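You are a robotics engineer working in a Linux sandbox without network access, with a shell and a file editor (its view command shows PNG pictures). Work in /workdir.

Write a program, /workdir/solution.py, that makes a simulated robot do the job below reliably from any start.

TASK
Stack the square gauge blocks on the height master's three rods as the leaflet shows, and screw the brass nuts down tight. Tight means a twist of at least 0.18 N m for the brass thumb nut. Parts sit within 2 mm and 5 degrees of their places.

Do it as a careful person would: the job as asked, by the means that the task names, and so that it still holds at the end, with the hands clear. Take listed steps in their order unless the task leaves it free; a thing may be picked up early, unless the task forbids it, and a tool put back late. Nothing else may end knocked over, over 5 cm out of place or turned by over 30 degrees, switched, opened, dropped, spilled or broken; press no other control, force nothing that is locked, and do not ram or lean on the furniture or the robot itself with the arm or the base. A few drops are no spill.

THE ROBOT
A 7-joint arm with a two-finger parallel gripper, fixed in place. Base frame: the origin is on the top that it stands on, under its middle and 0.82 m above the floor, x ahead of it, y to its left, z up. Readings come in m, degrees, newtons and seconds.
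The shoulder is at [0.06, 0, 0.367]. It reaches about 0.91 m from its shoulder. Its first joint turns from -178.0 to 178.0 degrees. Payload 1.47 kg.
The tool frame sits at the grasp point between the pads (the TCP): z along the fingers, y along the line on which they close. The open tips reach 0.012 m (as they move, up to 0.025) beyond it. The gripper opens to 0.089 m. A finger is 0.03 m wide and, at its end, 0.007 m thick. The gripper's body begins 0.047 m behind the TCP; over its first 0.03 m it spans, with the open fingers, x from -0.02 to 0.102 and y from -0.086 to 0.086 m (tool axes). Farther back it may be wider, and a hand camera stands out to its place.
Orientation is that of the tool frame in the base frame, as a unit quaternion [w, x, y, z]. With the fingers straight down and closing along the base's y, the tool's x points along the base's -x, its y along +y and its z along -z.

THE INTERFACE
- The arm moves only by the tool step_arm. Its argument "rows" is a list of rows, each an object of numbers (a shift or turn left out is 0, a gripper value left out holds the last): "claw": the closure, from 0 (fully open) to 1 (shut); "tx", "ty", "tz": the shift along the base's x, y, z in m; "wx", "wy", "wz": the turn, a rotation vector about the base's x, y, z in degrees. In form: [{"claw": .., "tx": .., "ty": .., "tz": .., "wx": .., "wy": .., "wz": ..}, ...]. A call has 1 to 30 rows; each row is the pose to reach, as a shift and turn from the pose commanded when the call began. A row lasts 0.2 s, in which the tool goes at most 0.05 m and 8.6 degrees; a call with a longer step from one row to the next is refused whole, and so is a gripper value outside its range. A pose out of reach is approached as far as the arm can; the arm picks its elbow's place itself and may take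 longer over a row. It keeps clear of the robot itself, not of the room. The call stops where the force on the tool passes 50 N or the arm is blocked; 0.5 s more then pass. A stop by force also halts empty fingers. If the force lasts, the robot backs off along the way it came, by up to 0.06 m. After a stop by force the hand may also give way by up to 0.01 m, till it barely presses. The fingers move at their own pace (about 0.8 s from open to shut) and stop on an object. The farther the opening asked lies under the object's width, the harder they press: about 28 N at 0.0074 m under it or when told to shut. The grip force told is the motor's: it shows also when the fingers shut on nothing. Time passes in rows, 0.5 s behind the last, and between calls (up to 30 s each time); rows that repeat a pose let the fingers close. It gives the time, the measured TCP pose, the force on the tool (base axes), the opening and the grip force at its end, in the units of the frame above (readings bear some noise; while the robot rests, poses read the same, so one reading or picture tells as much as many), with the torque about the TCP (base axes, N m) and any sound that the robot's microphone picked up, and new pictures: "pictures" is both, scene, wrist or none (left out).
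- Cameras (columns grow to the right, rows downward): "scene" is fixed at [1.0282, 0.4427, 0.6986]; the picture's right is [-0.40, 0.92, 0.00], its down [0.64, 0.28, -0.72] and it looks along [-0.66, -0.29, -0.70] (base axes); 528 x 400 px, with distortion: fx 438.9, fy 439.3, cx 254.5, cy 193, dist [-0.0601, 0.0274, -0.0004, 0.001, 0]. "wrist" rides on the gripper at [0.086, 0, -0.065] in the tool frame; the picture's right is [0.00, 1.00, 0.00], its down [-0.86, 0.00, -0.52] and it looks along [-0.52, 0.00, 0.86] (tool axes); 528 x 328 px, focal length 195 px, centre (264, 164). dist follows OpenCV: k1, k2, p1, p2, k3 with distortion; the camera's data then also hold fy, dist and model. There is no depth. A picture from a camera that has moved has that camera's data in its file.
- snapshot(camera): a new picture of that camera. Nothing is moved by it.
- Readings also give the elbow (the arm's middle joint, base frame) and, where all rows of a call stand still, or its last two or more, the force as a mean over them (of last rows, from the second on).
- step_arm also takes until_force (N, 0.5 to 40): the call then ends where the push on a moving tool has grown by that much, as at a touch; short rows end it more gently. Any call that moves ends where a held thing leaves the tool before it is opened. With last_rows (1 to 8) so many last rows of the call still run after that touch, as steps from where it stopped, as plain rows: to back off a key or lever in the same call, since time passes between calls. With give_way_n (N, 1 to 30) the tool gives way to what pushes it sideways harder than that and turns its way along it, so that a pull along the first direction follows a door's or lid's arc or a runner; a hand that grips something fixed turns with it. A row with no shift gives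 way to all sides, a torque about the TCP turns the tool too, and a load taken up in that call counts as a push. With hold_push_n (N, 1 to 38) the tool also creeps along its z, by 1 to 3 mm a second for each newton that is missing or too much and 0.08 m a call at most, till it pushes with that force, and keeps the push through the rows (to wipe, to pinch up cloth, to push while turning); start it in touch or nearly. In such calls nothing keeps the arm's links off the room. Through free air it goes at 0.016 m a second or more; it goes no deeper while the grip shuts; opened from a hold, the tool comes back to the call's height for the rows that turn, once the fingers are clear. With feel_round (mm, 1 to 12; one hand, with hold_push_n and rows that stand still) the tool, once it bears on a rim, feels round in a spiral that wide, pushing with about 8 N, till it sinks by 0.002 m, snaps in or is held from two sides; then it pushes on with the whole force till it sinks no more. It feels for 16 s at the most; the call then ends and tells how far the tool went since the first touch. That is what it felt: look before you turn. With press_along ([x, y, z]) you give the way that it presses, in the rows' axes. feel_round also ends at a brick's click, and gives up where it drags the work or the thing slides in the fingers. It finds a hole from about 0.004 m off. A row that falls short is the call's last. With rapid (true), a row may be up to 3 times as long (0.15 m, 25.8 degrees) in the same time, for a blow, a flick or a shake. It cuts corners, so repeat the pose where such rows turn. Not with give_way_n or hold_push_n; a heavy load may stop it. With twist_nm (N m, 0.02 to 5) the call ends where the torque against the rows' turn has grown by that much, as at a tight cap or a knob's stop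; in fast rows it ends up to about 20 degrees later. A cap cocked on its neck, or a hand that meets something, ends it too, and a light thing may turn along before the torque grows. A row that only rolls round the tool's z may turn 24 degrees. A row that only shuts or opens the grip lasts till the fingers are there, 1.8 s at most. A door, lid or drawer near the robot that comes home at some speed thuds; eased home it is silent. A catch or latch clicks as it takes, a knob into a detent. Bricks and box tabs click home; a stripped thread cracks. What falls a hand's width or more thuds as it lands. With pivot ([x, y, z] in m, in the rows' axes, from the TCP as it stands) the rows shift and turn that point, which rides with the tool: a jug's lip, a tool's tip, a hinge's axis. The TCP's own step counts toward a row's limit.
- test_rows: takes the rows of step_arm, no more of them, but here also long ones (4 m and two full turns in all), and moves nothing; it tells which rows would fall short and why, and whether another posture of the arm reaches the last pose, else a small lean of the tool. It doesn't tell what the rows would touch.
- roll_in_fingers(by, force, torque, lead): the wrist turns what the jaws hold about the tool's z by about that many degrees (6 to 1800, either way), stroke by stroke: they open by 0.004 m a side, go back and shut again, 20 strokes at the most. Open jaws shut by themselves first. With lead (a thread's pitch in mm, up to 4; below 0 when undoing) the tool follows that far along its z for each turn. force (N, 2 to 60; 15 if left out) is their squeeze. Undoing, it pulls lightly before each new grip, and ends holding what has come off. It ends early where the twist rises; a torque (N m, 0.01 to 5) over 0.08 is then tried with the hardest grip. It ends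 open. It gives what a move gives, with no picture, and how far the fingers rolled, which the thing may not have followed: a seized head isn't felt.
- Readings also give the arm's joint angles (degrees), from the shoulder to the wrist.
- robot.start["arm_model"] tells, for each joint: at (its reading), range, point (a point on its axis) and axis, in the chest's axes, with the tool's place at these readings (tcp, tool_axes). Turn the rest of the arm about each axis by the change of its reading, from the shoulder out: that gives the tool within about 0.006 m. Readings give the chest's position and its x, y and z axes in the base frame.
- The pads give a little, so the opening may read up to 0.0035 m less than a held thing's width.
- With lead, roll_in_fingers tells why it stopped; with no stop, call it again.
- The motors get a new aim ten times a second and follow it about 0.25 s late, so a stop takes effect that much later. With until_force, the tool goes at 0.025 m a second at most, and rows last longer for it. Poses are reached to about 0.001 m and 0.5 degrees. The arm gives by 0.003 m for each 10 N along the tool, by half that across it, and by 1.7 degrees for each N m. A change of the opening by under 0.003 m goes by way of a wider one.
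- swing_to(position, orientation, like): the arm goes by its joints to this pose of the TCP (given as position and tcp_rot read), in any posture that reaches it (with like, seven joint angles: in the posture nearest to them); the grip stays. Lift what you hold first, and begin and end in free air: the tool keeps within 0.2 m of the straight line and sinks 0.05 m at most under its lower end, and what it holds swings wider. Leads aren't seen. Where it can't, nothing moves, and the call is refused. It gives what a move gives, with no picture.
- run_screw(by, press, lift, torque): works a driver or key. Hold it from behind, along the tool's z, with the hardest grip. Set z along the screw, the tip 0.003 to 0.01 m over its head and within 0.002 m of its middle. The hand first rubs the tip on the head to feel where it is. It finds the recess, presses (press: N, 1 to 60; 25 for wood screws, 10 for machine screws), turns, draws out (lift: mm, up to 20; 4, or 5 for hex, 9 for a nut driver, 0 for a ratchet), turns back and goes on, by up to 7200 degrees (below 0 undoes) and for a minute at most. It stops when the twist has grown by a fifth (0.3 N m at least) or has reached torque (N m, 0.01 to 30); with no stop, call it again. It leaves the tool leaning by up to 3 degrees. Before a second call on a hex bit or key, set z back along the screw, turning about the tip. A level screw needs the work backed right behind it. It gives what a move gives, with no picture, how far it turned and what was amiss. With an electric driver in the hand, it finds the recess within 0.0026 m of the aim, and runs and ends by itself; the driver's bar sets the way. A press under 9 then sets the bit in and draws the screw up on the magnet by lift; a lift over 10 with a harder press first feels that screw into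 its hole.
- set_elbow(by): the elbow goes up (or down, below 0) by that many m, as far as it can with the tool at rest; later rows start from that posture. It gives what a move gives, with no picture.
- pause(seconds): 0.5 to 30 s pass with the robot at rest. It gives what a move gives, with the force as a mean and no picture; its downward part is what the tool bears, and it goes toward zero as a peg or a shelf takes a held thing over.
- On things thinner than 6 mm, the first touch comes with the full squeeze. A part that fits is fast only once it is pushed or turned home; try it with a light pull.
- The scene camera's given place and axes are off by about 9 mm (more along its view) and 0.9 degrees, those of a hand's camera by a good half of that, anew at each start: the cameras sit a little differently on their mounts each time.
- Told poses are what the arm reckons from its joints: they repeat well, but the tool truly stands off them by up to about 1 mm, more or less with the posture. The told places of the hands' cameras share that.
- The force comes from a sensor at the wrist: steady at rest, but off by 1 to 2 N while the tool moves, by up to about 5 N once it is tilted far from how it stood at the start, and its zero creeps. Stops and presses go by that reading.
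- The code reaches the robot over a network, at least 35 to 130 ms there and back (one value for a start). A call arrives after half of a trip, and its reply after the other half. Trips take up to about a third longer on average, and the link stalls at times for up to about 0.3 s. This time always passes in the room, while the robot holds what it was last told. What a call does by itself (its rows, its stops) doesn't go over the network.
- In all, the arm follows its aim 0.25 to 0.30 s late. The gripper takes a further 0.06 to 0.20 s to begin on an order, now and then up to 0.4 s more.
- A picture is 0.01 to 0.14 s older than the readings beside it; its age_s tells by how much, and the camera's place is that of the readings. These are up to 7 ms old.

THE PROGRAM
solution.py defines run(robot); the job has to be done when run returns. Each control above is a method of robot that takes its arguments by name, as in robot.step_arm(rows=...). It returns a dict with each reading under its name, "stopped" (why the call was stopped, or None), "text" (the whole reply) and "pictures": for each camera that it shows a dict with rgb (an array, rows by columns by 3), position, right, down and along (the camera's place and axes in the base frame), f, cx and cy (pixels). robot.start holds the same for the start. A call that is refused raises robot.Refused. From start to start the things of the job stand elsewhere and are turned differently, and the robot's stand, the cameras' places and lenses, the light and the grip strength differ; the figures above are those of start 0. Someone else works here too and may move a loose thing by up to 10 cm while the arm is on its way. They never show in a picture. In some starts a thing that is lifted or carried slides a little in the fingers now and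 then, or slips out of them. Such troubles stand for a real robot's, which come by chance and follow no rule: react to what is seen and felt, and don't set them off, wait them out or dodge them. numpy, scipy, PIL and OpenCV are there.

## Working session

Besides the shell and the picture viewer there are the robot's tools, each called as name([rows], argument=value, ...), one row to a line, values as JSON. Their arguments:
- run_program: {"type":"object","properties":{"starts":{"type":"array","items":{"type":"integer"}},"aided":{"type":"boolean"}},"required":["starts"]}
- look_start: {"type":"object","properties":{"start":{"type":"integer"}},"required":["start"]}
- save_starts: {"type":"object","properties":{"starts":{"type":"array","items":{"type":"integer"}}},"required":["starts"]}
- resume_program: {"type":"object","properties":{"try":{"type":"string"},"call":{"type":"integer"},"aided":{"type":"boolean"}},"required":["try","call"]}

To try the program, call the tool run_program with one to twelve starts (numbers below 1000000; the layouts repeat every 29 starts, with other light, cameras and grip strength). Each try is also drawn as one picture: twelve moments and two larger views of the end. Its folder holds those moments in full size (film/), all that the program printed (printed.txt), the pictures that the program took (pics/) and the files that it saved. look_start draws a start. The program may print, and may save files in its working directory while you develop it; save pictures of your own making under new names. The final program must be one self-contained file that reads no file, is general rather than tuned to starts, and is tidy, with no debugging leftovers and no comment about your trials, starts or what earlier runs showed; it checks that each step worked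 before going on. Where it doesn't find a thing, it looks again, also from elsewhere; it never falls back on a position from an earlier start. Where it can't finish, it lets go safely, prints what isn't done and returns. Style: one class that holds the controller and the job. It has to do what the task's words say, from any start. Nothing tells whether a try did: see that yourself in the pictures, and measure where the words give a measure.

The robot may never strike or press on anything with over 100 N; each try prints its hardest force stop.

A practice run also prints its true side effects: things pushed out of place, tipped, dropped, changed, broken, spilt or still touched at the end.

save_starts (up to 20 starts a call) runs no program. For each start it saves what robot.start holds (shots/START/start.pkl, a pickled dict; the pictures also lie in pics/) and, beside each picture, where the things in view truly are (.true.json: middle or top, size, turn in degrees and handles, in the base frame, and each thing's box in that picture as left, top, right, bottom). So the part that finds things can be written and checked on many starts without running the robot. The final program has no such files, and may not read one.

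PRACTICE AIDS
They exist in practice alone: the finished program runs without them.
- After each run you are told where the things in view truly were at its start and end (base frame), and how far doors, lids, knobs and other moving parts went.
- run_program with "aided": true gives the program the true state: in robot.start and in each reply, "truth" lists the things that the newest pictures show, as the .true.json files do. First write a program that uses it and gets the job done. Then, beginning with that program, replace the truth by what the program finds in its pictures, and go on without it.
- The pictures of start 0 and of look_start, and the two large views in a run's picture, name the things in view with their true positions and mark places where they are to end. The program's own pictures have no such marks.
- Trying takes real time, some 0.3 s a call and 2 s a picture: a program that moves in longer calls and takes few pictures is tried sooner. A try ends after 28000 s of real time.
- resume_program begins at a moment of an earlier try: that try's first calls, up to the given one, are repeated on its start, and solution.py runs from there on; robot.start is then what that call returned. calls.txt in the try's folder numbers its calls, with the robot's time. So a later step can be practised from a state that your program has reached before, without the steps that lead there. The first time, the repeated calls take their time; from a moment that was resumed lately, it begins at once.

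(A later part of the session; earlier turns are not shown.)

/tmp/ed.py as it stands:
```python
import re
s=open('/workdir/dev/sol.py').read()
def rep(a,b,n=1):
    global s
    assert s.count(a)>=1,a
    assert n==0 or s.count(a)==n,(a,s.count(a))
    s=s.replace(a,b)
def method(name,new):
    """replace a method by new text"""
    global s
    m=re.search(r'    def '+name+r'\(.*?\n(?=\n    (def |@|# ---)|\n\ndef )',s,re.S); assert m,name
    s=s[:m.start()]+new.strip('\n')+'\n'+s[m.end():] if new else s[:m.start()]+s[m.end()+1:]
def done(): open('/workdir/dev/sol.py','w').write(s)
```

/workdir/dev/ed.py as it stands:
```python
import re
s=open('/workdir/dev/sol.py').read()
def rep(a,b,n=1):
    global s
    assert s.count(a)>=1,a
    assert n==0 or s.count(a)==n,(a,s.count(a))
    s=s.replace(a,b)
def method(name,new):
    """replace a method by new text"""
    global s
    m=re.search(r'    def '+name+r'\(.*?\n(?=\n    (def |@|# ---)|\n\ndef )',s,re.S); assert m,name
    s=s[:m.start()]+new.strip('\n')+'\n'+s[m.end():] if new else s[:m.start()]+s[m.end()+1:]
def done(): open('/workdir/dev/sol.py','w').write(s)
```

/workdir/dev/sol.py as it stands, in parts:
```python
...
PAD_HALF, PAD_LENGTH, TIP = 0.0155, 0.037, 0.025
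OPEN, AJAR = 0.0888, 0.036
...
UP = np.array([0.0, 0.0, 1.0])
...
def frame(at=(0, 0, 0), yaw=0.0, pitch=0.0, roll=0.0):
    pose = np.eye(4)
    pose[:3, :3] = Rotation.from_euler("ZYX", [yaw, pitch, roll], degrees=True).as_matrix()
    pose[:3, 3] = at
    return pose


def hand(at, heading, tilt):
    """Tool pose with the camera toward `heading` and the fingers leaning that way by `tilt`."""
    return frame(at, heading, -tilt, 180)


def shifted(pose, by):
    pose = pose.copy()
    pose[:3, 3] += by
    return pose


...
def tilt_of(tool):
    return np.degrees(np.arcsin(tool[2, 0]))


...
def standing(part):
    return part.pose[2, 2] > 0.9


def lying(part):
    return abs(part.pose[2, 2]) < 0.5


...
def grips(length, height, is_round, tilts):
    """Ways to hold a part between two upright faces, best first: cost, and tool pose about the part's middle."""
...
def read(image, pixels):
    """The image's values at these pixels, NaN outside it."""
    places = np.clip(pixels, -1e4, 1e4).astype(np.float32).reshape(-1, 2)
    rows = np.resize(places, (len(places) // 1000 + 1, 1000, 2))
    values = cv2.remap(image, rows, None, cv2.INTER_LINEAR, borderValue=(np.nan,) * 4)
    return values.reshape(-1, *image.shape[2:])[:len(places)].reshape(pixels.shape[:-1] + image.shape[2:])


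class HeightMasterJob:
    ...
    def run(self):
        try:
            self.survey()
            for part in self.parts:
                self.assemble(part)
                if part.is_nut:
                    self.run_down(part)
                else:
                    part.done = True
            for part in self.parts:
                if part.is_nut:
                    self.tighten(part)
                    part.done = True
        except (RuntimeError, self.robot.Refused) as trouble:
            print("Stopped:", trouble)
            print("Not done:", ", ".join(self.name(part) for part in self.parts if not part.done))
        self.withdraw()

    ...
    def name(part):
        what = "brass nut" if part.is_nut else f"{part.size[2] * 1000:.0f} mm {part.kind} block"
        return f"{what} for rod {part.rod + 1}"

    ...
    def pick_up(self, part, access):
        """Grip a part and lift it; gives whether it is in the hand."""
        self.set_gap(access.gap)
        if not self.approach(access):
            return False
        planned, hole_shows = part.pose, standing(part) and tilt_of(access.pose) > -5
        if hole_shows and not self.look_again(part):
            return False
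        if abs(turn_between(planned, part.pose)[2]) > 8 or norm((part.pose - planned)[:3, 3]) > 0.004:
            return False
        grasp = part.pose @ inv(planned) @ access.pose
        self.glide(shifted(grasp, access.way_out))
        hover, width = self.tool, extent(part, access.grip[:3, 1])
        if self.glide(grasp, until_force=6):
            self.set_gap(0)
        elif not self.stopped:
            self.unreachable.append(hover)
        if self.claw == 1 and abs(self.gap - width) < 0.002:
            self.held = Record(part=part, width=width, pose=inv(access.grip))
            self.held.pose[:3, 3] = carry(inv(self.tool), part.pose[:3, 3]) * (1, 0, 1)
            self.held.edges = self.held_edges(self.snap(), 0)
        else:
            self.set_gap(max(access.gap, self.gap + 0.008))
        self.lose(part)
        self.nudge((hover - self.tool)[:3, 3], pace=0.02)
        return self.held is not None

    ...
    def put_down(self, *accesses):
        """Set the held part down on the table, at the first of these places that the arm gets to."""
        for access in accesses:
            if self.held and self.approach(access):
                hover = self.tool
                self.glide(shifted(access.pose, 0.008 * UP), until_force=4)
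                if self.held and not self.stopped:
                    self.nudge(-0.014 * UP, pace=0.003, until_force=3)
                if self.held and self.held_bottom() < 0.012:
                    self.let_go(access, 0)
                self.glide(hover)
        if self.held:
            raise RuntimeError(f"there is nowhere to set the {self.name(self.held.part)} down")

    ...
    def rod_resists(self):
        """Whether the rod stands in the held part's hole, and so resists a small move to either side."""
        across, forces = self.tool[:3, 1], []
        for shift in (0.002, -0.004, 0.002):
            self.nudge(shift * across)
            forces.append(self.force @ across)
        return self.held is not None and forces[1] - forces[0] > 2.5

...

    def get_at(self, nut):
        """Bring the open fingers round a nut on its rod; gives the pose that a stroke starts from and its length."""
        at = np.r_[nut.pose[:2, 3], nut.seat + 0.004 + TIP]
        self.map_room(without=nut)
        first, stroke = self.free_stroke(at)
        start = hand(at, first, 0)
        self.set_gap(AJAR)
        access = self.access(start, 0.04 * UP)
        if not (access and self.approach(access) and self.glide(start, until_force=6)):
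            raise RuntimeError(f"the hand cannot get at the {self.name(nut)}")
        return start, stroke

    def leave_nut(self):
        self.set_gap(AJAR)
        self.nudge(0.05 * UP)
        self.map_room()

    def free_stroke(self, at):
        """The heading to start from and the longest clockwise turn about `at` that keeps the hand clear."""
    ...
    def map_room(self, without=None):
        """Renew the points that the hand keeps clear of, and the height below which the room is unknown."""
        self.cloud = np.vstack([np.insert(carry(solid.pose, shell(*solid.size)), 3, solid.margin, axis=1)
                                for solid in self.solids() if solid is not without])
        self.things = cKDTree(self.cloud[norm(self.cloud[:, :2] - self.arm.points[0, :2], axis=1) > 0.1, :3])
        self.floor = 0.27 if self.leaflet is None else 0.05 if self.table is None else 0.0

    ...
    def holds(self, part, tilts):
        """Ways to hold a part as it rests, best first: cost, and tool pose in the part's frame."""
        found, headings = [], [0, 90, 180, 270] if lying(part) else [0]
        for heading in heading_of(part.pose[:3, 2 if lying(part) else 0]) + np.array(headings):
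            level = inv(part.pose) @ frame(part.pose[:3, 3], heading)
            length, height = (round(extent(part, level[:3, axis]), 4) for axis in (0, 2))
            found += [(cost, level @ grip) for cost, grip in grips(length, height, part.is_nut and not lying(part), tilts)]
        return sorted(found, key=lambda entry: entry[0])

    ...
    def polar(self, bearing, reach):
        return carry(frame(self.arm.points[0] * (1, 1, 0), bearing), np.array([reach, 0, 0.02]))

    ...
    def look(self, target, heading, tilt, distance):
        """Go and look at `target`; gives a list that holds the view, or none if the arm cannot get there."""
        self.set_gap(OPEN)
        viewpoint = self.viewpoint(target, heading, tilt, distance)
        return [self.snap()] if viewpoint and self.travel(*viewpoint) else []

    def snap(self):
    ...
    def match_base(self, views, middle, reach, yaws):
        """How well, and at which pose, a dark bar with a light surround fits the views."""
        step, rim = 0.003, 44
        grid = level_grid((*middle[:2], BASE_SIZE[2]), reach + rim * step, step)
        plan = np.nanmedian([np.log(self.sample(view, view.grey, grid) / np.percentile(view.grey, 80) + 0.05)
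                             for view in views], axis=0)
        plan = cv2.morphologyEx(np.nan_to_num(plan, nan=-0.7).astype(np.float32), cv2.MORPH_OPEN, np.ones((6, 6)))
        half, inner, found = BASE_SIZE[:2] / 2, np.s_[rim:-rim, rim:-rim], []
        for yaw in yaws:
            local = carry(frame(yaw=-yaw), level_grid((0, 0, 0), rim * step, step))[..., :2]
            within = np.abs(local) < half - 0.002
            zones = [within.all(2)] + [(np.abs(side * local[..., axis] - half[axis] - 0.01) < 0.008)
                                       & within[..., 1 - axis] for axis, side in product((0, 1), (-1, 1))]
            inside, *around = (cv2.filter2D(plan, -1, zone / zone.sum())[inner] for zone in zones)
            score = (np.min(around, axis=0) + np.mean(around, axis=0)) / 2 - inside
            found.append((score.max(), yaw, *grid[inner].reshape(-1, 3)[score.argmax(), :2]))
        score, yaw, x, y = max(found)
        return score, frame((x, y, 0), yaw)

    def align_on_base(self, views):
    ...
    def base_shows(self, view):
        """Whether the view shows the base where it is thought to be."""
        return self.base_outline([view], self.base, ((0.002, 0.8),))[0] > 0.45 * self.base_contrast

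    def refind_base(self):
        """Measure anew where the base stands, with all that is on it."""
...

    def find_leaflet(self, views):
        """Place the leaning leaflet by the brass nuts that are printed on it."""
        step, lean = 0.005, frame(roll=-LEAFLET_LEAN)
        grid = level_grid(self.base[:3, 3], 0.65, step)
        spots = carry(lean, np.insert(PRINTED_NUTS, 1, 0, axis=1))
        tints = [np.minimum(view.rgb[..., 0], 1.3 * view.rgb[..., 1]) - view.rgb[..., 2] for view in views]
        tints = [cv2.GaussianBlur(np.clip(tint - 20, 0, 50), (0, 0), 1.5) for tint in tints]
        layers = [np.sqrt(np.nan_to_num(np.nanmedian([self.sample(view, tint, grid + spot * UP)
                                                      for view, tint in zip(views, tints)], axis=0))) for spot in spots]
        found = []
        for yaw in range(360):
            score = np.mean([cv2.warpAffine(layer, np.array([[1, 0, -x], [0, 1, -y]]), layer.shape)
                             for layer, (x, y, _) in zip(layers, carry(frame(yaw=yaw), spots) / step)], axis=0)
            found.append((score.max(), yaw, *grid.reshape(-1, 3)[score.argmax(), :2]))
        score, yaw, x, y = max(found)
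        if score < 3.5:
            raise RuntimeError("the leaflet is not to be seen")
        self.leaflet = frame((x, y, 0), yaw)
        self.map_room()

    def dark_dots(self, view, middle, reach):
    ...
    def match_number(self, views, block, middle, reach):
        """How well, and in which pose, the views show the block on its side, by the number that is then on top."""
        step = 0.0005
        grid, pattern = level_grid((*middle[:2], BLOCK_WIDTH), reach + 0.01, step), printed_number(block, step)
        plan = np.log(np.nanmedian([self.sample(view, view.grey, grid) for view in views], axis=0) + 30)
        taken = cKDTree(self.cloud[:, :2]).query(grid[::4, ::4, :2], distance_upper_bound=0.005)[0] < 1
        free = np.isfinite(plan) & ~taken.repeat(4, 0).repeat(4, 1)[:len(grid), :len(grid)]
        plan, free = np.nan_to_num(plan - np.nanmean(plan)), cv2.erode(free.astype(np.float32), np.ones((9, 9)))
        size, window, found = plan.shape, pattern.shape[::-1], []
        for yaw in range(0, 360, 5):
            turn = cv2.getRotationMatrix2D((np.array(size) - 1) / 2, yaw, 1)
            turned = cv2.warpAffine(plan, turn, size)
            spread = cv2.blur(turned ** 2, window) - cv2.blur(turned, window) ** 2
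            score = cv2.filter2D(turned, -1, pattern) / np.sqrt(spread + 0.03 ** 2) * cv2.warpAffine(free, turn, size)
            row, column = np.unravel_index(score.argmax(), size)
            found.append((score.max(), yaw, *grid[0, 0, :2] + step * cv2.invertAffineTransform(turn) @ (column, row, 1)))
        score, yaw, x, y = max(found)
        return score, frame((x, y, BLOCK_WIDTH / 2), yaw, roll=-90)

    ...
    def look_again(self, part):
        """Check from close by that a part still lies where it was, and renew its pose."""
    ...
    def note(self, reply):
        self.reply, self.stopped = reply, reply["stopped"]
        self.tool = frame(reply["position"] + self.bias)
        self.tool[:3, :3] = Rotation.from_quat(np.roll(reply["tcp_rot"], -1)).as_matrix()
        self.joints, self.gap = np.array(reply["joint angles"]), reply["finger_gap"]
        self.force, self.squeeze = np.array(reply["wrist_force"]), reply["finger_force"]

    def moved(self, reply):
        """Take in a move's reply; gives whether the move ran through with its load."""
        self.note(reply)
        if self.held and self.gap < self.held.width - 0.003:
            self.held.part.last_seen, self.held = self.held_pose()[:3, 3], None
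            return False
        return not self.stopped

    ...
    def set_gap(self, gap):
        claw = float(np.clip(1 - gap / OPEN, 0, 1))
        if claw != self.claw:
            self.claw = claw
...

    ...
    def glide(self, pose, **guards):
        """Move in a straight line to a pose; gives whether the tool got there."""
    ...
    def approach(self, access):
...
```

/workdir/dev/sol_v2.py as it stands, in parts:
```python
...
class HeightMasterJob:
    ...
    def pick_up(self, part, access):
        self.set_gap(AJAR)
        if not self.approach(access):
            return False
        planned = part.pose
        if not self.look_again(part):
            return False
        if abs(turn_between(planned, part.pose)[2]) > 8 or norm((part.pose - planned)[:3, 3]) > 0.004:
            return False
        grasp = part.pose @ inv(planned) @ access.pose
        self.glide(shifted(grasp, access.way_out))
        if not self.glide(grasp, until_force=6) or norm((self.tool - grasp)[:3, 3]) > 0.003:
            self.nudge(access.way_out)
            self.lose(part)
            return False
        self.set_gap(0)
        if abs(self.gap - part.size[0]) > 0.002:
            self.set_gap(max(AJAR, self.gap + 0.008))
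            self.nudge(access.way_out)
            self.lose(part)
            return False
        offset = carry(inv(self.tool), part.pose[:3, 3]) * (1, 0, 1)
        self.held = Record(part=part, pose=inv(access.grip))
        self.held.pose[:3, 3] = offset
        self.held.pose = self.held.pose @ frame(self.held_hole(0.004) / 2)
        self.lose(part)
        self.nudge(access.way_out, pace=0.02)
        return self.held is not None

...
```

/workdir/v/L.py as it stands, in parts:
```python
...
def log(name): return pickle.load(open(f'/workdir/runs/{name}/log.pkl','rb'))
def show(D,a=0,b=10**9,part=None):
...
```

```bash
cd /workdir/dev; cat > /tmp/p2.py <<'E'
from ed import *
rep('''self.held = Record(part=part, width=width, pose=inv(access.grip))''','''self.held = Record(part=part, width=self.gap, pose=inv(access.grip))''')
rep('''self.gap < self.held.width - 0.003:''','''self.gap < self.held.width - 0.0015:''')
rep('forces[1] - forces[0] > 2.5','forces[1] - forces[0] > 1.8')
rep('except (RuntimeError, self.robot.Refused) as trouble','except (RuntimeError, ValueError, self.robot.Refused) as trouble')
method('get_at','''    def get_at(self, nut):
        """Bring the open fingers round a nut on its rod; gives the pose that a stroke starts from and its length."""
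        for attempt in range(3):
            at = np.r_[nut.pose[:2, 3], nut.seat + 0.004 + TIP]
            self.map_room(without=nut)
            first, stroke = self.free_stroke(at)
            spare = min(30 * attempt, stroke - 40)
            start = hand(at, first - spare, 0)
            self.set_gap(AJAR)
            access = self.access(start, 0.04 * UP)
            if access and self.approach(access) and (attempt or self.base_shows(self.snap())):
                hover = self.tool
                if self.glide(start, until_force=6):
                    return start, stroke - spare
                self.glide(hover)
            self.refind_base()
        raise RuntimeError(f"the hand cannot get at the {self.name(nut)}")
''')
rep('''    def find_leaflet(self, views):
        """Place the leaning leaflet by the brass nuts that are printed on it."""
''','''    def find_leaflet(self, views):
        """Place the leaflet, adding views from high up for as long as it does not show."""
        bearings = list(self.bearing(self.base[:3, 3]) + np.array([45, 0, -45, 90]))
        while (match := self.match_leaflet(views))[0] < 3.5:
            if not bearings:
                raise RuntimeError("the leaflet is not to be seen")
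            bearing = bearings.pop(0)
            for heading in (-60, 60):
                views += self.look(self.polar(bearing, 0.45), bearing + heading, 31, 0.42)
        self.leaflet = match[1]
        self.map_room()

    def match_leaflet(self, views):
        """How well, and at which pose, the brass nuts that are printed on the leaning leaflet fit the views."""
''')
rep('''        if score < 3.5:
            raise RuntimeError("the leaflet is not to be seen")
        self.leaflet = frame((x, y, 0), yaw)
        self.map_room()
''','''        return score, frame((x, y, 0), yaw)
''')
rep('''            found += [(cost, level @ grip) for cost, grip in grips(length, height, part.is_nut and not lying(part), tilts)]
''','''            is_round = part.is_nut and not lying(part)
            found += [(cost, level @ grip) for cost, grip in grips(length, height, is_round, tilts)]
''')
rep('''            found.append((score.max(), yaw, *grid[0, 0, :2] + step * cv2.invertAffineTransform(turn) @ (column, row, 1)))
''','''            at = grid[0, 0, :2] + step * cv2.invertAffineTransform(turn) @ (column, row, 1)
            found.append((score.max(), yaw, *at))
''')
rep('''        probes = rim[:, :, None] + np.array([-0.0011, 0.0011, 0.006, 0.011][:4 if dark else 2])[:, None] \\
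            * normals[:, None, None]
''','''        outward = np.array([-0.0011, 0.0011, 0.006, 0.011] if dark else [-0.0011, 0.0011])
        probes = rim[:, :, None] + outward[:, None] * normals[:, None, None]
''')
rep('''        planned, hole_shows = part.pose, standing(part) and tilt_of(access.pose) > -5
        if hole_shows and not self.look_again(part):
''','''        planned = part.pose
        if standing(part) and tilt_of(access.pose) > -5 and not self.look_again(part):
''')
rep('''            if self.held and self.approach(access):
                hover = self.tool
                self.glide(shifted(access.pose, 0.008 * UP), until_force=4)''','''            if self.held and self.approach(access):
                hover = self.tool
                self.glide(shifted(access.pose, 0.008 * UP), until_force=4)''')
rep('''        self.reply, self.stopped = reply, reply["stopped"]
''','''        self.stopped = reply["stopped"]
''')
done()
E
PYTHONPATH=. python /tmp/p2.py; awk 'length>120{print FILENAME": "FNR": "length}' sol.py; grep -n "self.reply" sol.py; python -m pyflakes sol.py 2>&1 | head; python - <<'E'
import re
s=open('/workdir/dev/sol.py').read()
for n in re.findall(r'def (\w+)',s)+re.findall(r'^([A-Z_]{2,})',s,re.M)+re.findall(r', ([A-Z_]{3,})[, ]',s):
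    if len(re.findall(r'\b'+n+r'\b',s))<2: print('unused',n)
E
cd ../v; python - <<'E'
from L import *
import glob
for f in sorted(glob.glob('/workdir/runs/02[34]_start*/log.pkl')):
    D=log(f.split('/')[-2]); g0=None; lo=0
    for e in D['log']:
        if e['call']=='say' or 'finger_gap' not in e.get('reply',{}): continue
        g=e['reply']['finger_gap']
        if e['held'] is None: g0=g
        elif g>g0-.003: lo=min(lo,g-g0)
    print(round(lo*1000,1),end=' ')
E
```

```text
python3.13: No module named pyflakes
unused __init__
0 0 0 0 0 0 0 -0.6 0 0 0 -0.5 -2.6 0 0 0 0 -0.5 0 0 0 0 0 -0.2 
```

```bash
cd /workdir; cp dev/sol.py solution.py; python -m py_compile solution.py && echo ok
```

```text
ok
```

run_program(starts=[50,53,51,52,54,55,56,57,59,62,64,70])

```text
start 50: the program ran to its end; ended at 1408 s after 672 calls; force stops 0; side effects: none; picture: runs/028_start50/film.png
truly, at the start (base frame, m): master base middle [0.436, 0.313, 0.07], turned -146.0 degrees; square steel block middle [0.357, 0.17, 0.01], turned -79.0 degrees; square ceramic block middle [0.625, 0.336, 0.008], turned 19.0 degrees; square carbide block middle [0.385, 0.064, 0.005], turned 169.0 degrees; square steel block middle [0.534, 0.265, 0.015], turned 37.0 degrees; square ceramic block middle [0.519, 0.192, 0.013], turned -161.0 degrees; square carbide block middle [0.662, 0.398, 0.008], turned 167.0 degrees; square steel block middle [0.605, 0.416, 0.025], turned -101.0 degrees; square ceramic block middle [0.472, 0.132, 0.018], turned 36.0 degrees; square carbide block middle [0.563, 0.441, 0.01], turned -59.0 degrees; brass thumb nut middle [0.589, 0.253, 0.007], turned 109.0 degrees; brass thumb nut middle [0.415, 0.113, 0.007], turned -67.0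 degrees; brass thumb nut middle [0.454, 0.179, 0.007], turned -36.0 degrees; leaflet middle [0.285, 0.446, 0.133], turned 50.0 degrees
truly, at the end (base frame, m): master base middle [0.436, 0.313, 0.07], turned -146.0 degrees; square steel block middle [0.493, 0.35, 0.033], turned 33.0 degrees; square ceramic block middle [0.494, 0.351, 0.05], turned 33.0 degrees; square carbide block middle [0.493, 0.351, 0.063], turned -147.0 degrees; square steel block middle [0.436, 0.313, 0.038], turned 33.0 degrees; square ceramic block middle [0.436, 0.313, 0.065], turned 33.0 degrees; square carbide block middle [0.436, 0.314, 0.085], turned 123.0 degrees; square steel block middle [0.38, 0.276, 0.048], turned -146.0 degrees; square ceramic block middle [0.38, 0.276, 0.09], turned 33.0 degrees; square carbide block middle [0.38, 0.276, 0.118], turned -57.0 degrees; brass thumb nut middle [0.38, 0.276, 0.135], turned 63.0 degrees; brass thumb nut middle [0.493, 0.351, 0.075], turned -81.0 degrees; brass thumb nut middle [0.436, 0.313, 0.1], turned -81.0 degrees; leaflet middle [0.283, 0.448, 0.133], turned 50.0 degrees

start 53: the program ran to its end; ended at 1404 s after 615 calls; force stops 0; side effects: none; picture: runs/028_start53/film.png
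truly, at the start (base frame, m): master base middle [0.367, 0.219, 0.07], turned 44.0 degrees; square steel block middle [0.323, 0.312, 0.01], turned -173.0 degrees; square ceramic block middle [0.528, 0.213, 0.008], turned -60.0 degrees; square carbide block middle [0.274, 0.077, 0.005], turned -147.0 degrees; square steel block middle [0.342, 0.389, 0.015], turned -132.0 degrees; square ceramic block middle [0.176, 0.158, 0.013], turned 18.0 degrees; square carbide block middle [0.497, 0.36, 0.008], turned -10.0 degrees; square steel block middle [0.481, 0.16, 0.025], turned 174.0 degrees; square ceramic block middle [0.239, 0.247, 0.018], turned -27.0 degrees; square carbide block middle [0.285, 0.346, 0.01], turned -83.0 degrees; brass thumb nut middle [0.399, 0.094, 0.007], turned 107.0 degrees; brass thumb nut middle [0.612, 0.373, 0.007], turned 126.0 degrees; brass thumb nut middle [0.576, 0.333, 0.007], turned 91.0 degrees; leaflet middle [0.157, 0.416, 0.133], turned 47.0 degrees
truly, at the end (base frame, m): master base middle [0.367, 0.219, 0.07], turned 44.0 degrees; square steel block middle [0.318, 0.172, 0.033], turned 133.0 degrees; square ceramic block middle [0.317, 0.172, 0.05], turned -47.0 degrees; square carbide block middle [0.318, 0.173, 0.063], turned -47.0 degrees; square steel block middle [0.367, 0.219, 0.038], turned -136.0 degrees; square ceramic block middle [0.367, 0.219, 0.065], turned -47.0 degrees; square carbide block middle [0.367, 0.219, 0.085], turned -47.0 degrees; square steel block middle [0.416, 0.266, 0.048], turned -137.0 degrees; square ceramic block middle [0.416, 0.266, 0.09], turned -47.0 degrees; square carbide block middle [0.416, 0.266, 0.118], turned -137.0 degrees; brass thumb nut middle [0.416, 0.266, 0.135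], turned 70.0 degrees; brass thumb nut middle [0.367, 0.219, 0.1], turned 153.0 degrees; brass thumb nut middle [0.318, 0.172, 0.075], turned 57.0 degrees; leaflet middle [0.157, 0.416, 0.133], turned 47.0 degrees

start 51: the program ran to its end; ended at 1453 s after 671 calls; force stops 0; side effects: none; picture: runs/028_start51/film.png
truly, at the start (base frame, m): master base middle [0.444, 0.232, 0.07], turned 42.0 degrees; square steel block middle [0.623, 0.334, 0.01], turned -120.0 degrees; square ceramic block middle [0.679, 0.311, 0.008], turned -65.0 degrees; square carbide block middle [0.391, 0.085, 0.005], turned -158.0 degrees; square steel block middle [0.516, 0.126, 0.015], turned 128.0 degrees; square ceramic block middle [0.427, 0.019, 0.013], turned 178.0 degrees; square carbide block middle [0.659, 0.428, 0.008], turned -98.0 degrees; square steel block middle [0.57, 0.37, 0.025], turned 168.0 degrees; square ceramic block middle [0.313, 0.062, 0.018], turned 147.0 degrees; square carbide block middle [0.509, 0.383, 0.01], turned 85.0 degrees; brass thumb nut middle [0.586, 0.208, 0.007], turned 29.0 degrees; brass thumb nut middle [0.315, 0.225, 0.007], turned 152.0 degrees; brass thumb nut middle [0.625, 0.251, 0.007], turned -163.0 degrees; leaflet middle [0.28, 0.413, 0.133], turned 51.0 degrees
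truly, at the end (base frame, m): master base middle [0.444, 0.232, 0.07], turned 42.0 degrees; square steel block middle [0.393, 0.187, 0.033], turned -48.0 degrees; square ceramic block middle [0.393, 0.187, 0.05], turned -48.0 degrees; square carbide block middle [0.393, 0.187, 0.063], turned -139.0 degrees; square steel block middle [0.444, 0.232, 0.038], turned 131.0 degrees; square ceramic block middle [0.443, 0.232, 0.065], turned -139.0 degrees; square carbide block middle [0.444, 0.233, 0.085], turned -48.0 degrees; square steel block middle [0.495, 0.277, 0.048], turned 132.0 degrees; square ceramic block middle [0.494, 0.278, 0.09], turned 132.0 degrees; square carbide block middle [0.495, 0.278, 0.118], turned 42.0 degrees; brass thumb nut middle [0.444, 0.232, 0.1], turned -31.0 degrees; brass thumb nut middle [0.393, 0.187, 0.075], turned 88.0 degrees; brass thumb nut middle [0.494, 0.278, 0.135], turned 133.0 degrees; leaflet middle [0.28, 0.413, 0.133], turned 51.0 degrees

start 52: the program ran to its end; ended at 1396 s after 656 calls; force stops 0; side effects: none; picture: runs/028_start52/film.png
truly, at the start (base frame, m): master base middle [0.463, 0.292, 0.07], turned 52.0 degrees; square steel block middle [0.304, 0.24, 0.01], turned -19.0 degrees; square ceramic block middle [0.666, 0.38, 0.008], turned 85.0 degrees; square carbide block middle [0.516, 0.231, 0.005], turned -53.0 degrees; square steel block middle [0.396, 0.406, 0.015], turned 105.0 degrees; square ceramic block middle [0.248, 0.155, 0.013], turned -115.0 degrees; square carbide block middle [0.552, 0.565, 0.008], turned -26.0 degrees; square steel block middle [0.525, 0.511, 0.025], turned 95.0 degrees; square ceramic block middle [0.417, 0.133, 0.018], turned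 46.0 degrees; square carbide block middle [0.476, 0.486, 0.01], turned 161.0 degrees; brass thumb nut middle [0.631, 0.466, 0.007], turned 178.0 degrees; brass thumb nut middle [0.338, 0.165, 0.007], turned -47.0 degrees; brass thumb nut middle [0.24, 0.308, 0.007], turned -159.0 degrees
truly, at the end (base frame, m): master base middle [0.463, 0.292, 0.07], turned 52.0 degrees; square steel block middle [0.421, 0.238, 0.033], turned -39.0 degrees; square ceramic block middle [0.42, 0.238, 0.05], turned 141.0 degrees; square carbide block middle [0.421, 0.238, 0.063], turned -38.0 degrees; square steel block middle [0.463, 0.292, 0.038], turned 142.0 degrees; square ceramic block middle [0.463, 0.292, 0.065], turned 142.0 degrees; square carbide block middle [0.463, 0.292, 0.085], turned 51.0 degrees; square steel block middle [0.505, 0.345, 0.048], turned 141.0 degrees; square ceramic block middle [0.505, 0.345, 0.09], turned 52.0 degrees; square carbide block middle [0.505, 0.346, 0.118], turned 141.0 degrees; brass thumb nut middle [0.505, 0.345, 0.135], turned 128.0 degrees; brass thumb nut middle [0.463, 0.292, 0.1], turned -97.0 degrees; brass thumb nut middle [0.421, 0.238, 0.075], turned 154.0 degrees; leaflet middle [0.313, 0.569, 0.133], turned 44.0 degrees

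start 54: the program ran to its end; ended at 1396 s after 630 calls; force stops 0; side effects: none; picture: runs/028_start54/film.png
truly, at the start (base frame, m): master base middle [0.352, 0.22, 0.07], turned 59.0 degrees; square steel block middle [0.181, 0.066, 0.01], turned 23.0 degrees; square ceramic block middle [0.523, 0.436, 0.008], turned -171.0 degrees; square carbide block middle [0.447, 0.131, 0.005], turned -114.0 degrees; square steel block middle [0.523, 0.24, 0.015], turned -119.0 degrees; square ceramic block middle [0.263, -0.038, 0.013], turned 12.0 degrees; square carbide block middle [0.605, 0.378, 0.008], turned -63.0 degrees; square steel block middle [0.506, 0.181, 0.025], turned 45.0 degrees; square ceramic block middle [0.324, 0.058, 0.018], turned -81.0 degrees; square carbide block middle [0.516, 0.336, 0.01], turned -130.0 degrees; brass thumb nut middle [0.221, 0.135, 0.007], turned -50.0 degrees; brass thumb nut middle [0.224, 0.234, 0.007], turned -51.0 degrees; brass thumb nut middle [0.589, 0.272, 0.007], turned 89.0 degrees; leaflet middle [0.193, 0.454, 0.133], turned 40.0 degrees
truly, at the end (base frame, m): master base middle [0.352, 0.22, 0.07], turned 59.0 degrees; square steel block middle [0.317, 0.162, 0.033], turned -31.0 degrees; square ceramic block middle [0.317, 0.161, 0.05], turned 149.0 degrees; square carbide block middle [0.317, 0.162, 0.063], turned -121.0 degrees; square steel block middle [0.352, 0.22, 0.038], turned -121.0 degrees; square ceramic block middle [0.352, 0.22, 0.065], turned 149.0 degrees; square carbide block middle [0.352, 0.22, 0.085], turned -121.0 degrees; square steel block middle [0.387, 0.279, 0.048], turned 59.0 degrees; square ceramic block middle [0.387, 0.278, 0.09], turned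 -31.0 degrees; square carbide block middle [0.387, 0.278, 0.118], turned -121.0 degrees; brass thumb nut middle [0.352, 0.22, 0.1], turned -39.0 degrees; brass thumb nut middle [0.317, 0.161, 0.075], turned -127.0 degrees; brass thumb nut middle [0.387, 0.278, 0.135], turned 40.0 degrees; leaflet middle [0.193, 0.454, 0.133], turned 40.0 degrees

start 55: the program ran to its end; ended at 1419 s after 620 calls; force stops 0; side effects: none; picture: runs/028_start55/film.png
truly, at the start (base frame, m): master base middle [0.455, -0.227, 0.07], turned -1.0 degrees; square steel block middle [0.202, -0.098, 0.01], turned -118.0 degrees; square ceramic block middle [0.655, -0.123, 0.008], turned 76.0 degrees; square carbide block middle [0.554, -0.298, 0.005], turned -118.0 degrees; square steel block middle [0.671, -0.298, 0.015], turned 56.0 degrees; square ceramic block middle [0.271, -0.24, 0.013], turned -73.0 degrees; square carbide block middle [0.615, -0.32, 0.008], turned -175.0 degrees; square steel block middle [0.343, -0.078, 0.025], turned -78.0 degrees; square ceramic block middle [0.524, -0.071, 0.018], turned 94.0 degrees; square carbide block middle [0.607, -0.267, 0.01], turned -144.0 degrees; brass thumb nut middle [0.174, -0.197, 0.007], turned 38.0 degrees; brass thumb nut middle [0.489, -0.318, 0.007], turned -117.0 degrees; brass thumb nut middle [0.457, -0.081, 0.007], turned 42.0 degrees
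truly, at the end (base frame, m): master base middle [0.455, -0.227, 0.07], turned -1.0 degrees; square steel block middle [0.387, -0.226, 0.033], turned -1.0 degrees; square ceramic block middle [0.387, -0.225, 0.05], turned 88.0 degrees; square carbide block middle [0.387, -0.225, 0.063], turned -92.0 degrees; square steel block middle [0.455, -0.227, 0.038], turned -2.0 degrees; square ceramic block middle [0.455, -0.227, 0.065], turned -1.0 degrees; square carbide block middle [0.455, -0.228, 0.085], turned -92.0 degrees; square steel block middle [0.523, -0.229, 0.048], turned -92.0 degrees; square ceramic block middle [0.523, -0.228, 0.09], turned 88.0 degrees; square carbide block middle [0.523, -0.229, 0.118], turned 178.0 degrees; brass thumb nut middle [0.523, -0.229, 0.135], turned 24.0 degrees; brass thumb nut middle [0.387, -0.226, 0.075], turned -158.0 degrees; brass thumb nut middle [0.455, -0.227, 0.1], turned -29.0 degrees; leaflet middle [0.494, 0.081, 0.133], turned -1.0 degrees

start 56: the program ran to its end; ended at 1627 s after 705 calls; force stops 0; side effects: none; picture: runs/028_start56/film.png
truly, at the start (base frame, m): master base middle [0.134, 0.414, 0.07], turned 100.0 degrees; square steel block middle [0.24, 0.412, 0.01], turned -113.0 degrees; square ceramic block middle [0.313, 0.757, 0.008], turned -47.0 degrees; square carbide block middle [0.243, 0.325, 0.005], turned -76.0 degrees; square steel block middle [0.242, 0.717, 0.015], turned 2.0 degrees; square ceramic block middle [0.109, 0.243, 0.013], turned 44.0 degrees; square carbide block middle [0.196, 0.564, 0.008], turned -122.0 degrees; square steel block middle [0.286, 0.671, 0.025], turned -130.0 degrees; square ceramic block middle [0.319, 0.242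, 0.018], turned 20.0 degrees; square carbide block middle [0.276, 0.507, 0.01], turned 156.0 degrees; brass thumb nut middle [0.242, 0.561, 0.007], turned -87.0 degrees; brass thumb nut middle [0.09, 0.575, 0.007], turned -138.0 degrees; brass thumb nut middle [0.178, 0.715, 0.007], turned -57.0 degrees
truly, at the end (base frame, m): master base middle [0.134, 0.414, 0.07], turned 100.0 degrees; square steel block middle [0.146, 0.348, 0.033], turned -80.0 degrees; square ceramic block middle [0.146, 0.348, 0.05], turned -81.0 degrees; square carbide block middle [0.146, 0.348, 0.063], turned -81.0 degrees; square steel block middle [0.134, 0.414, 0.038], turned 100.0 degrees; square ceramic block middle [0.133, 0.414, 0.065], turned 10.0 degrees; square carbide block middle [0.134, 0.414, 0.085], turned -170.0 degrees; square steel block middle [0.122, 0.481, 0.048], turned -80.0 degrees; square ceramic block middle [0.122, 0.481, 0.09], turned 100.0 degrees; square carbide block middle [0.122, 0.481, 0.118], turned -171.0 degrees; brass thumb nut middle [0.134, 0.414, 0.1], turned -117.0 degrees; brass thumb nut middle [0.146, 0.347, 0.075], turned 128.0 degrees; brass thumb nut middle [0.122, 0.481, 0.135], turned -122.0 degrees; leaflet middle [-0.066, 0.553, 0.133], turned 87.0 degrees

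start 57: the program ran to its end; ended at 102 s after 63 calls; force stops 0; side effects: none; picture: runs/028_start57/film.png
truly, at the start (base frame, m): master base middle [0.306, -0.494, 0.07], turned -49.0 degrees; square steel block middle [0.185, -0.404, 0.01], turned 15.0 degrees; square ceramic block middle [0.432, -0.499, 0.008], turned -11.0 degrees; square carbide block middle [0.133, -0.416, 0.005], turned 144.0 degrees; square steel block middle [0.312, -0.356, 0.015], turned -80.0 degrees; square ceramic block middle [0.068, -0.348, 0.013], turned 129.0 degrees; square carbide block middle [0.471, -0.641, 0.008], turned -56.0 degrees; square steel block middle [0.342, -0.647, 0.025], turned -72.0 degrees; square ceramic block middle [0.408, -0.414, 0.018], turned -35.0 degrees; square carbide block middle [0.501, -0.535, 0.01], turned 49.0 degrees; brass thumb nut middle [0.198, -0.328, 0.007], turned -69.0 degrees; brass thumb nut middle [0.156, -0.363, 0.007], turned 12.0 degrees; brass thumb nut middle [0.191, -0.204, 0.007], turned -6.0 degrees
truly, at the end (base frame, m): master base middle [0.306, -0.494, 0.07], turned -49.0 degrees; square steel block middle [0.171, -0.337, 0.012], turned -67.0 degrees; square ceramic block middle [0.432, -0.499, 0.008], turned -11.0 degrees; square carbide block middle [0.133, -0.416, 0.005], turned 144.0 degrees; square steel block middle [0.312, -0.356, 0.015], turned -80.0 degrees; square ceramic block middle [0.068, -0.348, 0.013], turned 129.0 degrees; square carbide block middle [0.471, -0.641, 0.008], turned -56.0 degrees; square steel block middle [0.342, -0.647, 0.025], turned -72.0 degrees; square ceramic block middle [0.408, -0.414, 0.018], turned -35.0 degrees; square carbide block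 middle [0.501, -0.535, 0.01], turned 49.0 degrees; brass thumb nut middle [0.199, -0.323, 0.007], turned -70.0 degrees; brass thumb nut middle [0.156, -0.363, 0.007], turned 12.0 degrees; brass thumb nut middle [0.191, -0.204, 0.007], turned -6.0 degrees; leaflet middle [0.417, -0.188, 0.133], turned -37.0 degrees
Stopped: there is no way to take hold of the 20 mm steel block for rod 1
Not done: 20 mm steel block for rod 1, 30 mm steel block for rod 2, 50 mm steel block for rod 3, 15 mm ceramic block for rod 1, 25 mm ceramic block for rod 2, 35 mm ceramic block for rod 3, 10 mm carbide block for rod 1, 15 mm carbide block for rod 2, 20 mm carbide block for rod 3, brass nut for rod 1, brass nut for rod 2, brass nut for rod 3

start 59: the program ran to its end; ended at 1940 s after 805 calls; force stops 0; side effects: none; picture: runs/028_start59/film.png
truly, at the start (base frame, m): master base middle [0.523, -0.252, 0.07], turned 78.0 degrees; square steel block middle [0.266, -0.217, 0.01], turned -16.0 degrees; square ceramic block middle [0.666, -0.231, 0.008], turned 104.0 degrees; square carbide block middle [0.621, -0.079, 0.005], turned -75.0 degrees; square steel block middle [0.724, -0.019, 0.015], turned -125.0 degrees; square ceramic block middle [0.384, -0.267, 0.013], turned 67.0 degrees; square carbide block middle [0.717, -0.077, 0.008], turned 97.0 degrees; square steel block middle [0.796, -0.042, 0.025], turned -94.0 degrees; square ceramic block middle [0.665, -0.278, 0.018], turned -55.0 degrees; square carbide block middle [0.73, -0.185, 0.01], turned -74.0 degrees; brass thumb nut middle [0.354, -0.196, 0.007], turned 44.0 degrees; brass thumb nut middle [0.43, -0.164, 0.007], turned 72.0 degrees; brass thumb nut middle [0.787, -0.284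, 0.007], turned -21.0 degrees; leaflet middle [0.42, 0.08, 0.133], turned 4.0 degrees
truly, at the end (base frame, m): master base middle [0.523, -0.252, 0.07], turned 78.0 degrees; square steel block middle [0.508, -0.318, 0.033], turned -13.0 degrees; square ceramic block middle [0.508, -0.318, 0.05], turned 77.0 degrees; square carbide block middle [0.509, -0.318, 0.063], turned -103.0 degrees; square steel block middle [0.523, -0.252, 0.038], turned 167.0 degrees; square ceramic block middle [0.523, -0.252, 0.065], turned 77.0 degrees; square carbide block middle [0.523, -0.251, 0.085], turned 77.0 degrees; square steel block middle [0.537, -0.185, 0.048], turned -13.0 degrees; square ceramic block middle [0.537, -0.185, 0.09], turned -13.0 degrees; square carbide block middle [0.537, -0.185, 0.118], turned -103.0 degrees; brass thumb nut middle [0.508, -0.318, 0.075], turned -6.0 degrees; brass thumb nut middle [0.523, -0.252, 0.1], turned 50.0 degrees; brass thumb nut middle [0.537, -0.185, 0.135], turned -136.0 degrees; leaflet middle [0.42, 0.08, 0.133], turned 4.0 degrees

start 62: the program ran to its end; ended at 777 s after 463 calls; force stops 0; side effects: none; picture: runs/028_start62/film.png
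truly, at the start (base frame, m): master base middle [0.425, 0.255, 0.07], turned 43.0 degrees; square steel block middle [0.306, 0.158, 0.01], turned 90.0 degrees; square ceramic block middle [0.617, 0.331, 0.008], turned -4.0 degrees; square carbide block middle [0.49, 0.147, 0.005], turned -72.0 degrees; square steel block middle [0.49, 0.473, 0.015], turned -51.0 degrees; square ceramic block middle [0.586, 0.278, 0.013], turned -125.0 degrees; square carbide block middle [0.358, 0.3, 0.008], turned -6.0 degrees; square steel block middle [0.692, 0.419, 0.025], turned -77.0 degrees; square ceramic block middle [0.443, 0.166, 0.018], turned -46.0 degrees; square carbide block middle [0.492, 0.39, 0.01], turned -124.0 degrees; brass thumb nut middle [0.224, 0.075, 0.007], turned 140.0 degrees; brass thumb nut middle [0.533, 0.238, 0.007], turned 4.0 degrees; brass thumb nut middle [0.533, 0.362, 0.007], turned -69.0 degrees; leaflet middle [0.255, 0.485, 0.133], turned 43.0 degrees
truly, at the end (base frame, m): master base middle [0.425, 0.255, 0.07], turned 43.0 degrees; square steel block middle [0.374, 0.21, 0.033], turned 133.0 degrees; square ceramic block middle [0.375, 0.209, 0.05], turned -48.0 degrees; square carbide block middle [0.375, 0.21, 0.063], turned -47.0 degrees; square steel block middle [0.425, 0.255, 0.038], turned -47.0 degrees; square ceramic block middle [0.425, 0.255, 0.065], turned -137.0 degrees; square carbide block middle [0.425, 0.256, 0.085], turned -48.0 degrees; square steel block middle [0.475, 0.302, 0.048], turned -138.0 degrees; square ceramic block middle [0.475, 0.302, 0.091], turned -48.0 degrees; square carbide block middle [0.475, 0.301, 0.118], turned -139.0 degrees; brass thumb nut middle [0.475, 0.301, 0.135], turned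 -97.0 degrees; brass thumb nut middle [0.375, 0.209, 0.075], turned 23.0 degrees; brass thumb nut middle [0.425, 0.255, 0.1], turned -58.0 degrees; leaflet middle [0.255, 0.485, 0.133], turned 43.0 degrees
Stopped: the brass nut for rod 3 does not come down on its stack
Not done: brass nut for rod 1, brass nut for rod 2, brass nut for rod 3

start 64: the program ran to its end; ended at 66 s after 53 calls; force stops 3, the hardest at 82 N; side effects: none; picture: runs/028_start64/film.png
truly, at the start (base frame, m): master base middle [0.469, 0.316, 0.07], turned 54.0 degrees; square steel block middle [0.52, 0.24, 0.01], turned -16.0 degrees; square ceramic block middle [0.404, 0.416, 0.008], turned 85.0 degrees; square carbide block middle [0.323, 0.212, 0.005], turned 119.0 degrees; square steel block middle [0.55, 0.45, 0.015], turned -8.0 degrees; square ceramic block middle [0.296, 0.0, 0.013], turned -31.0 degrees; square carbide block middle [0.497, 0.177, 0.008], turned -142.0 degrees; square steel block middle [0.356, 0.161, 0.025], turned 108.0 degrees; square ceramic block middle [0.26, 0.248, 0.018], turned -137.0 degrees; square carbide block middle [0.602, 0.301, 0.01], turned 158.0 degrees; brass thumb nut middle [0.339, 0.056, 0.007], turned -106.0 degrees; brass thumb nut middle [0.655, 0.397, 0.007], turned 15.0 degrees; brass thumb nut middle [0.414, 0.084, 0.007], turned 102.0 degrees; leaflet middle [0.19, 0.438, 0.133], turned 48.0 degrees
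truly, at the end (base frame, m): master base middle [0.469, 0.316, 0.07], turned 54.0 degrees; square steel block middle [0.52, 0.24, 0.01], turned -16.0 degrees; square ceramic block middle [0.404, 0.416, 0.008], turned 85.0 degrees; square carbide block middle [0.323, 0.212, 0.005], turned 119.0 degrees; square steel block middle [0.55, 0.45, 0.015], turned -8.0 degrees; square ceramic block middle [0.296, 0.0, 0.013], turned -31.0 degrees; square carbide block middle [0.497, 0.177, 0.008], turned -142.0 degrees; square steel block middle [0.356, 0.161, 0.025], turned 108.0 degrees; square ceramic block middle [0.26, 0.248, 0.018], turned -137.0 degrees; square carbide block middle [0.602, 0.301, 0.01], turned 158.0 degrees; brass thumb nut middle [0.339, 0.056, 0.007], turned -106.0 degrees; brass thumb nut middle [0.655, 0.397, 0.007], turned 15.0 degrees; brass thumb nut middle [0.414, 0.084, 0.007], turned 102.0 degrees
Stopped: the leaflet is not to be seen
Not done: 20 mm steel block for rod 1, 30 mm steel block for rod 2, 50 mm steel block for rod 3, 15 mm ceramic block for rod 1, 25 mm ceramic block for rod 2, 35 mm ceramic block for rod 3, 10 mm carbide block for rod 1, 15 mm carbide block for rod 2, 20 mm carbide block for rod 3, brass nut for rod 1, brass nut for rod 2, brass nut for rod 3

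start 70: the program ran to its end; ended at 1587 s after 685 calls; force stops 0; side effects: none; picture: runs/028_start70/film.png
truly, at the start (base frame, m): master base middle [0.42, -0.22, 0.07], turned 0.0 degrees; square steel block middle [0.35, -0.329, 0.01], turned -27.0 degrees; square ceramic block middle [0.428, -0.318, 0.008], turned 129.0 degrees; square carbide block middle [0.45, -0.132, 0.005], turned 78.0 degrees; square steel block middle [0.518, -0.136, 0.015], turned 78.0 degrees; square ceramic block middle [0.135, -0.218, 0.013], turned 72.0 degrees; square carbide block middle [0.593, -0.213, 0.008], turned 56.0 degrees; square steel block middle [0.478, -0.318, 0.025], turned -155.0 degrees; square ceramic block middle [0.384, -0.127, 0.018], turned 76.0 degrees; square carbide block middle [0.549, -0.066, 0.01], turned 106.0 degrees; brass thumb nut middle [0.183, -0.222, 0.007], turned -158.0 degrees; brass thumb nut middle [0.707, -0.308, 0.007], turned 63.0 degrees; brass thumb nut middle [0.674, -0.132, 0.007], turned -89.0 degrees
truly, at the end (base frame, m): master base middle [0.42, -0.22, 0.07], turned 0.0 degrees; square steel block middle [0.352, -0.22, 0.033], turned -1.0 degrees; square ceramic block middle [0.352, -0.22, 0.05], turned 179.0 degrees; square carbide block middle [0.352, -0.22, 0.063], turned 89.0 degrees; square steel block middle [0.42, -0.22, 0.038], turned -90.0 degrees; square ceramic block middle [0.42, -0.22, 0.065], turned 179.0 degrees; square carbide block middle [0.42, -0.22, 0.085], turned 90.0 degrees; square steel block middle [0.488, -0.22, 0.048], turned -91.0 degrees; square ceramic block middle [0.488, -0.221, 0.09], turned 89.0 degrees; square carbide block middle [0.488, -0.22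, 0.118], turned 89.0 degrees; brass thumb nut middle [0.42, -0.22, 0.1], turned -171.0 degrees; brass thumb nut middle [0.488, -0.22, 0.135], turned 22.0 degrees; brass thumb nut middle [0.352, -0.22, 0.075], turned 170.0 degrees; leaflet middle [0.37, 0.073, 0.133], turned 3.0 degrees
```

```bash
cd /workdir; ls; ls runs | tail -30; wc -l dev/sol.py; cat mk.sh; cat dev/trace.py
```

```text
__pycache__
dev
mk.sh
pics
runs
shots
solution.py
start0
v
023_start4
023_start6
023_start7
024_start13
024_start15
024_start18
024_start29
024_start31
024_start32
024_start34
024_start37
024_start38
024_start39
024_start40
024_start7
025_start38
026_start38
027_start38
028_start50
028_start51
028_start52
028_start53
028_start54
028_start55
028_start56
028_start57
028_start59
028_start62
028_start64
028_start70
1239 dev/sol.py
#!/bin/bash
cd /workdir; cat dev/sol.py dev/trace.py "$@" > solution.py; python -m py_compile solution.py && echo ok


# ---------------- dev tracing
import sys as _sys, pickle as _pickle, traceback as _tb, time as _time
class _Proxy:
    def __init__(s, robot):
        s.r = robot; s.start = robot.start; s.Refused = robot.Refused; s.log = []; s.job = None; s.t = 0
    def __getattr__(s, name):
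        def call(**kw):
            f = _sys._getframe(1); stack = []; part = None
            while f:
                if 'self' in f.f_locals and isinstance(f.f_locals['self'], HeightMasterJob):
                    stack.append(f.f_code.co_name)
                    if f.f_code.co_name == 'run' and 'part' in f.f_locals:
                        part = [p is f.f_locals['part'] for p in s.job.parts].index(True)
                f = f.f_back
            e = dict(call=name, kw=kw, stack=stack[::-1], part=part)
            j = s.job
            if j is not None:
                e['held'] = None if not j.held else j.held.pose.copy()
                e['tool0'] = j.tool.copy()
                if name == 'snapshot':
                    e['lens'] = j.lens.copy(); e['base'] = j.base; e['leaflet'] = j.leaflet; e['gap'] = j.gap
                    e['parts'] = [None if p.pose is None else p.pose.copy() for p in j.parts]
            s.log.append(e)
            try:
                r = getattr(s.r, name)(**kw)
            except s.Refused as x:
                e['refused'] = str(x); raise
            e['reply'] = dict(r); s.t = r.get('time', s.t)
            return r
        return call
    def say(s, *a):
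        s.log.append(dict(call='say', text=' '.join(map(str, a)), t=s.t))

def _traced(name, proxy):
    f = getattr(HeightMasterJob, name)
    def g(self, *a, **k):
        try:
            r = f(self, *a, **k)
        except Exception as x:
            proxy.say(name, 'raised', repr(x)); raise
        proxy.say(name, '->', r if isinstance(r, (bool, float, int, np.bool_, np.ndarray, type(None))) else '..')
        return r
    setattr(HeightMasterJob, name, g)

def run(robot):
    warnings.simplefilter("ignore", RuntimeWarning); np.set_printoptions(precision=4, suppress=True, linewidth=200)
    p = _Proxy(robot)
    for n in TRACED:
        if hasattr(HeightMasterJob, n): _traced(n, p)
    j = p.job = HeightMasterJob(p)
    try:
        PREPARE(j)
        j.run()
    except Exception:
        print(_tb.format_exc()[-900:])
    print('t', p.t, 'calls', sum(e['call'] != 'say' for e in p.log), 'cpu', round(_time.process_time()))
    _pickle.dump(dict(log=p.log, start=robot.start, base=j.base, lens=j.lens), open('log.pkl', 'wb'))

TRACED = 'survey search pick_up put_on_rod put_down start_on_rod slide_down run_down tighten look_again rod_resists approach square_up base_shows refind_base find_toppled'.split()
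def PREPARE(j): pass
```

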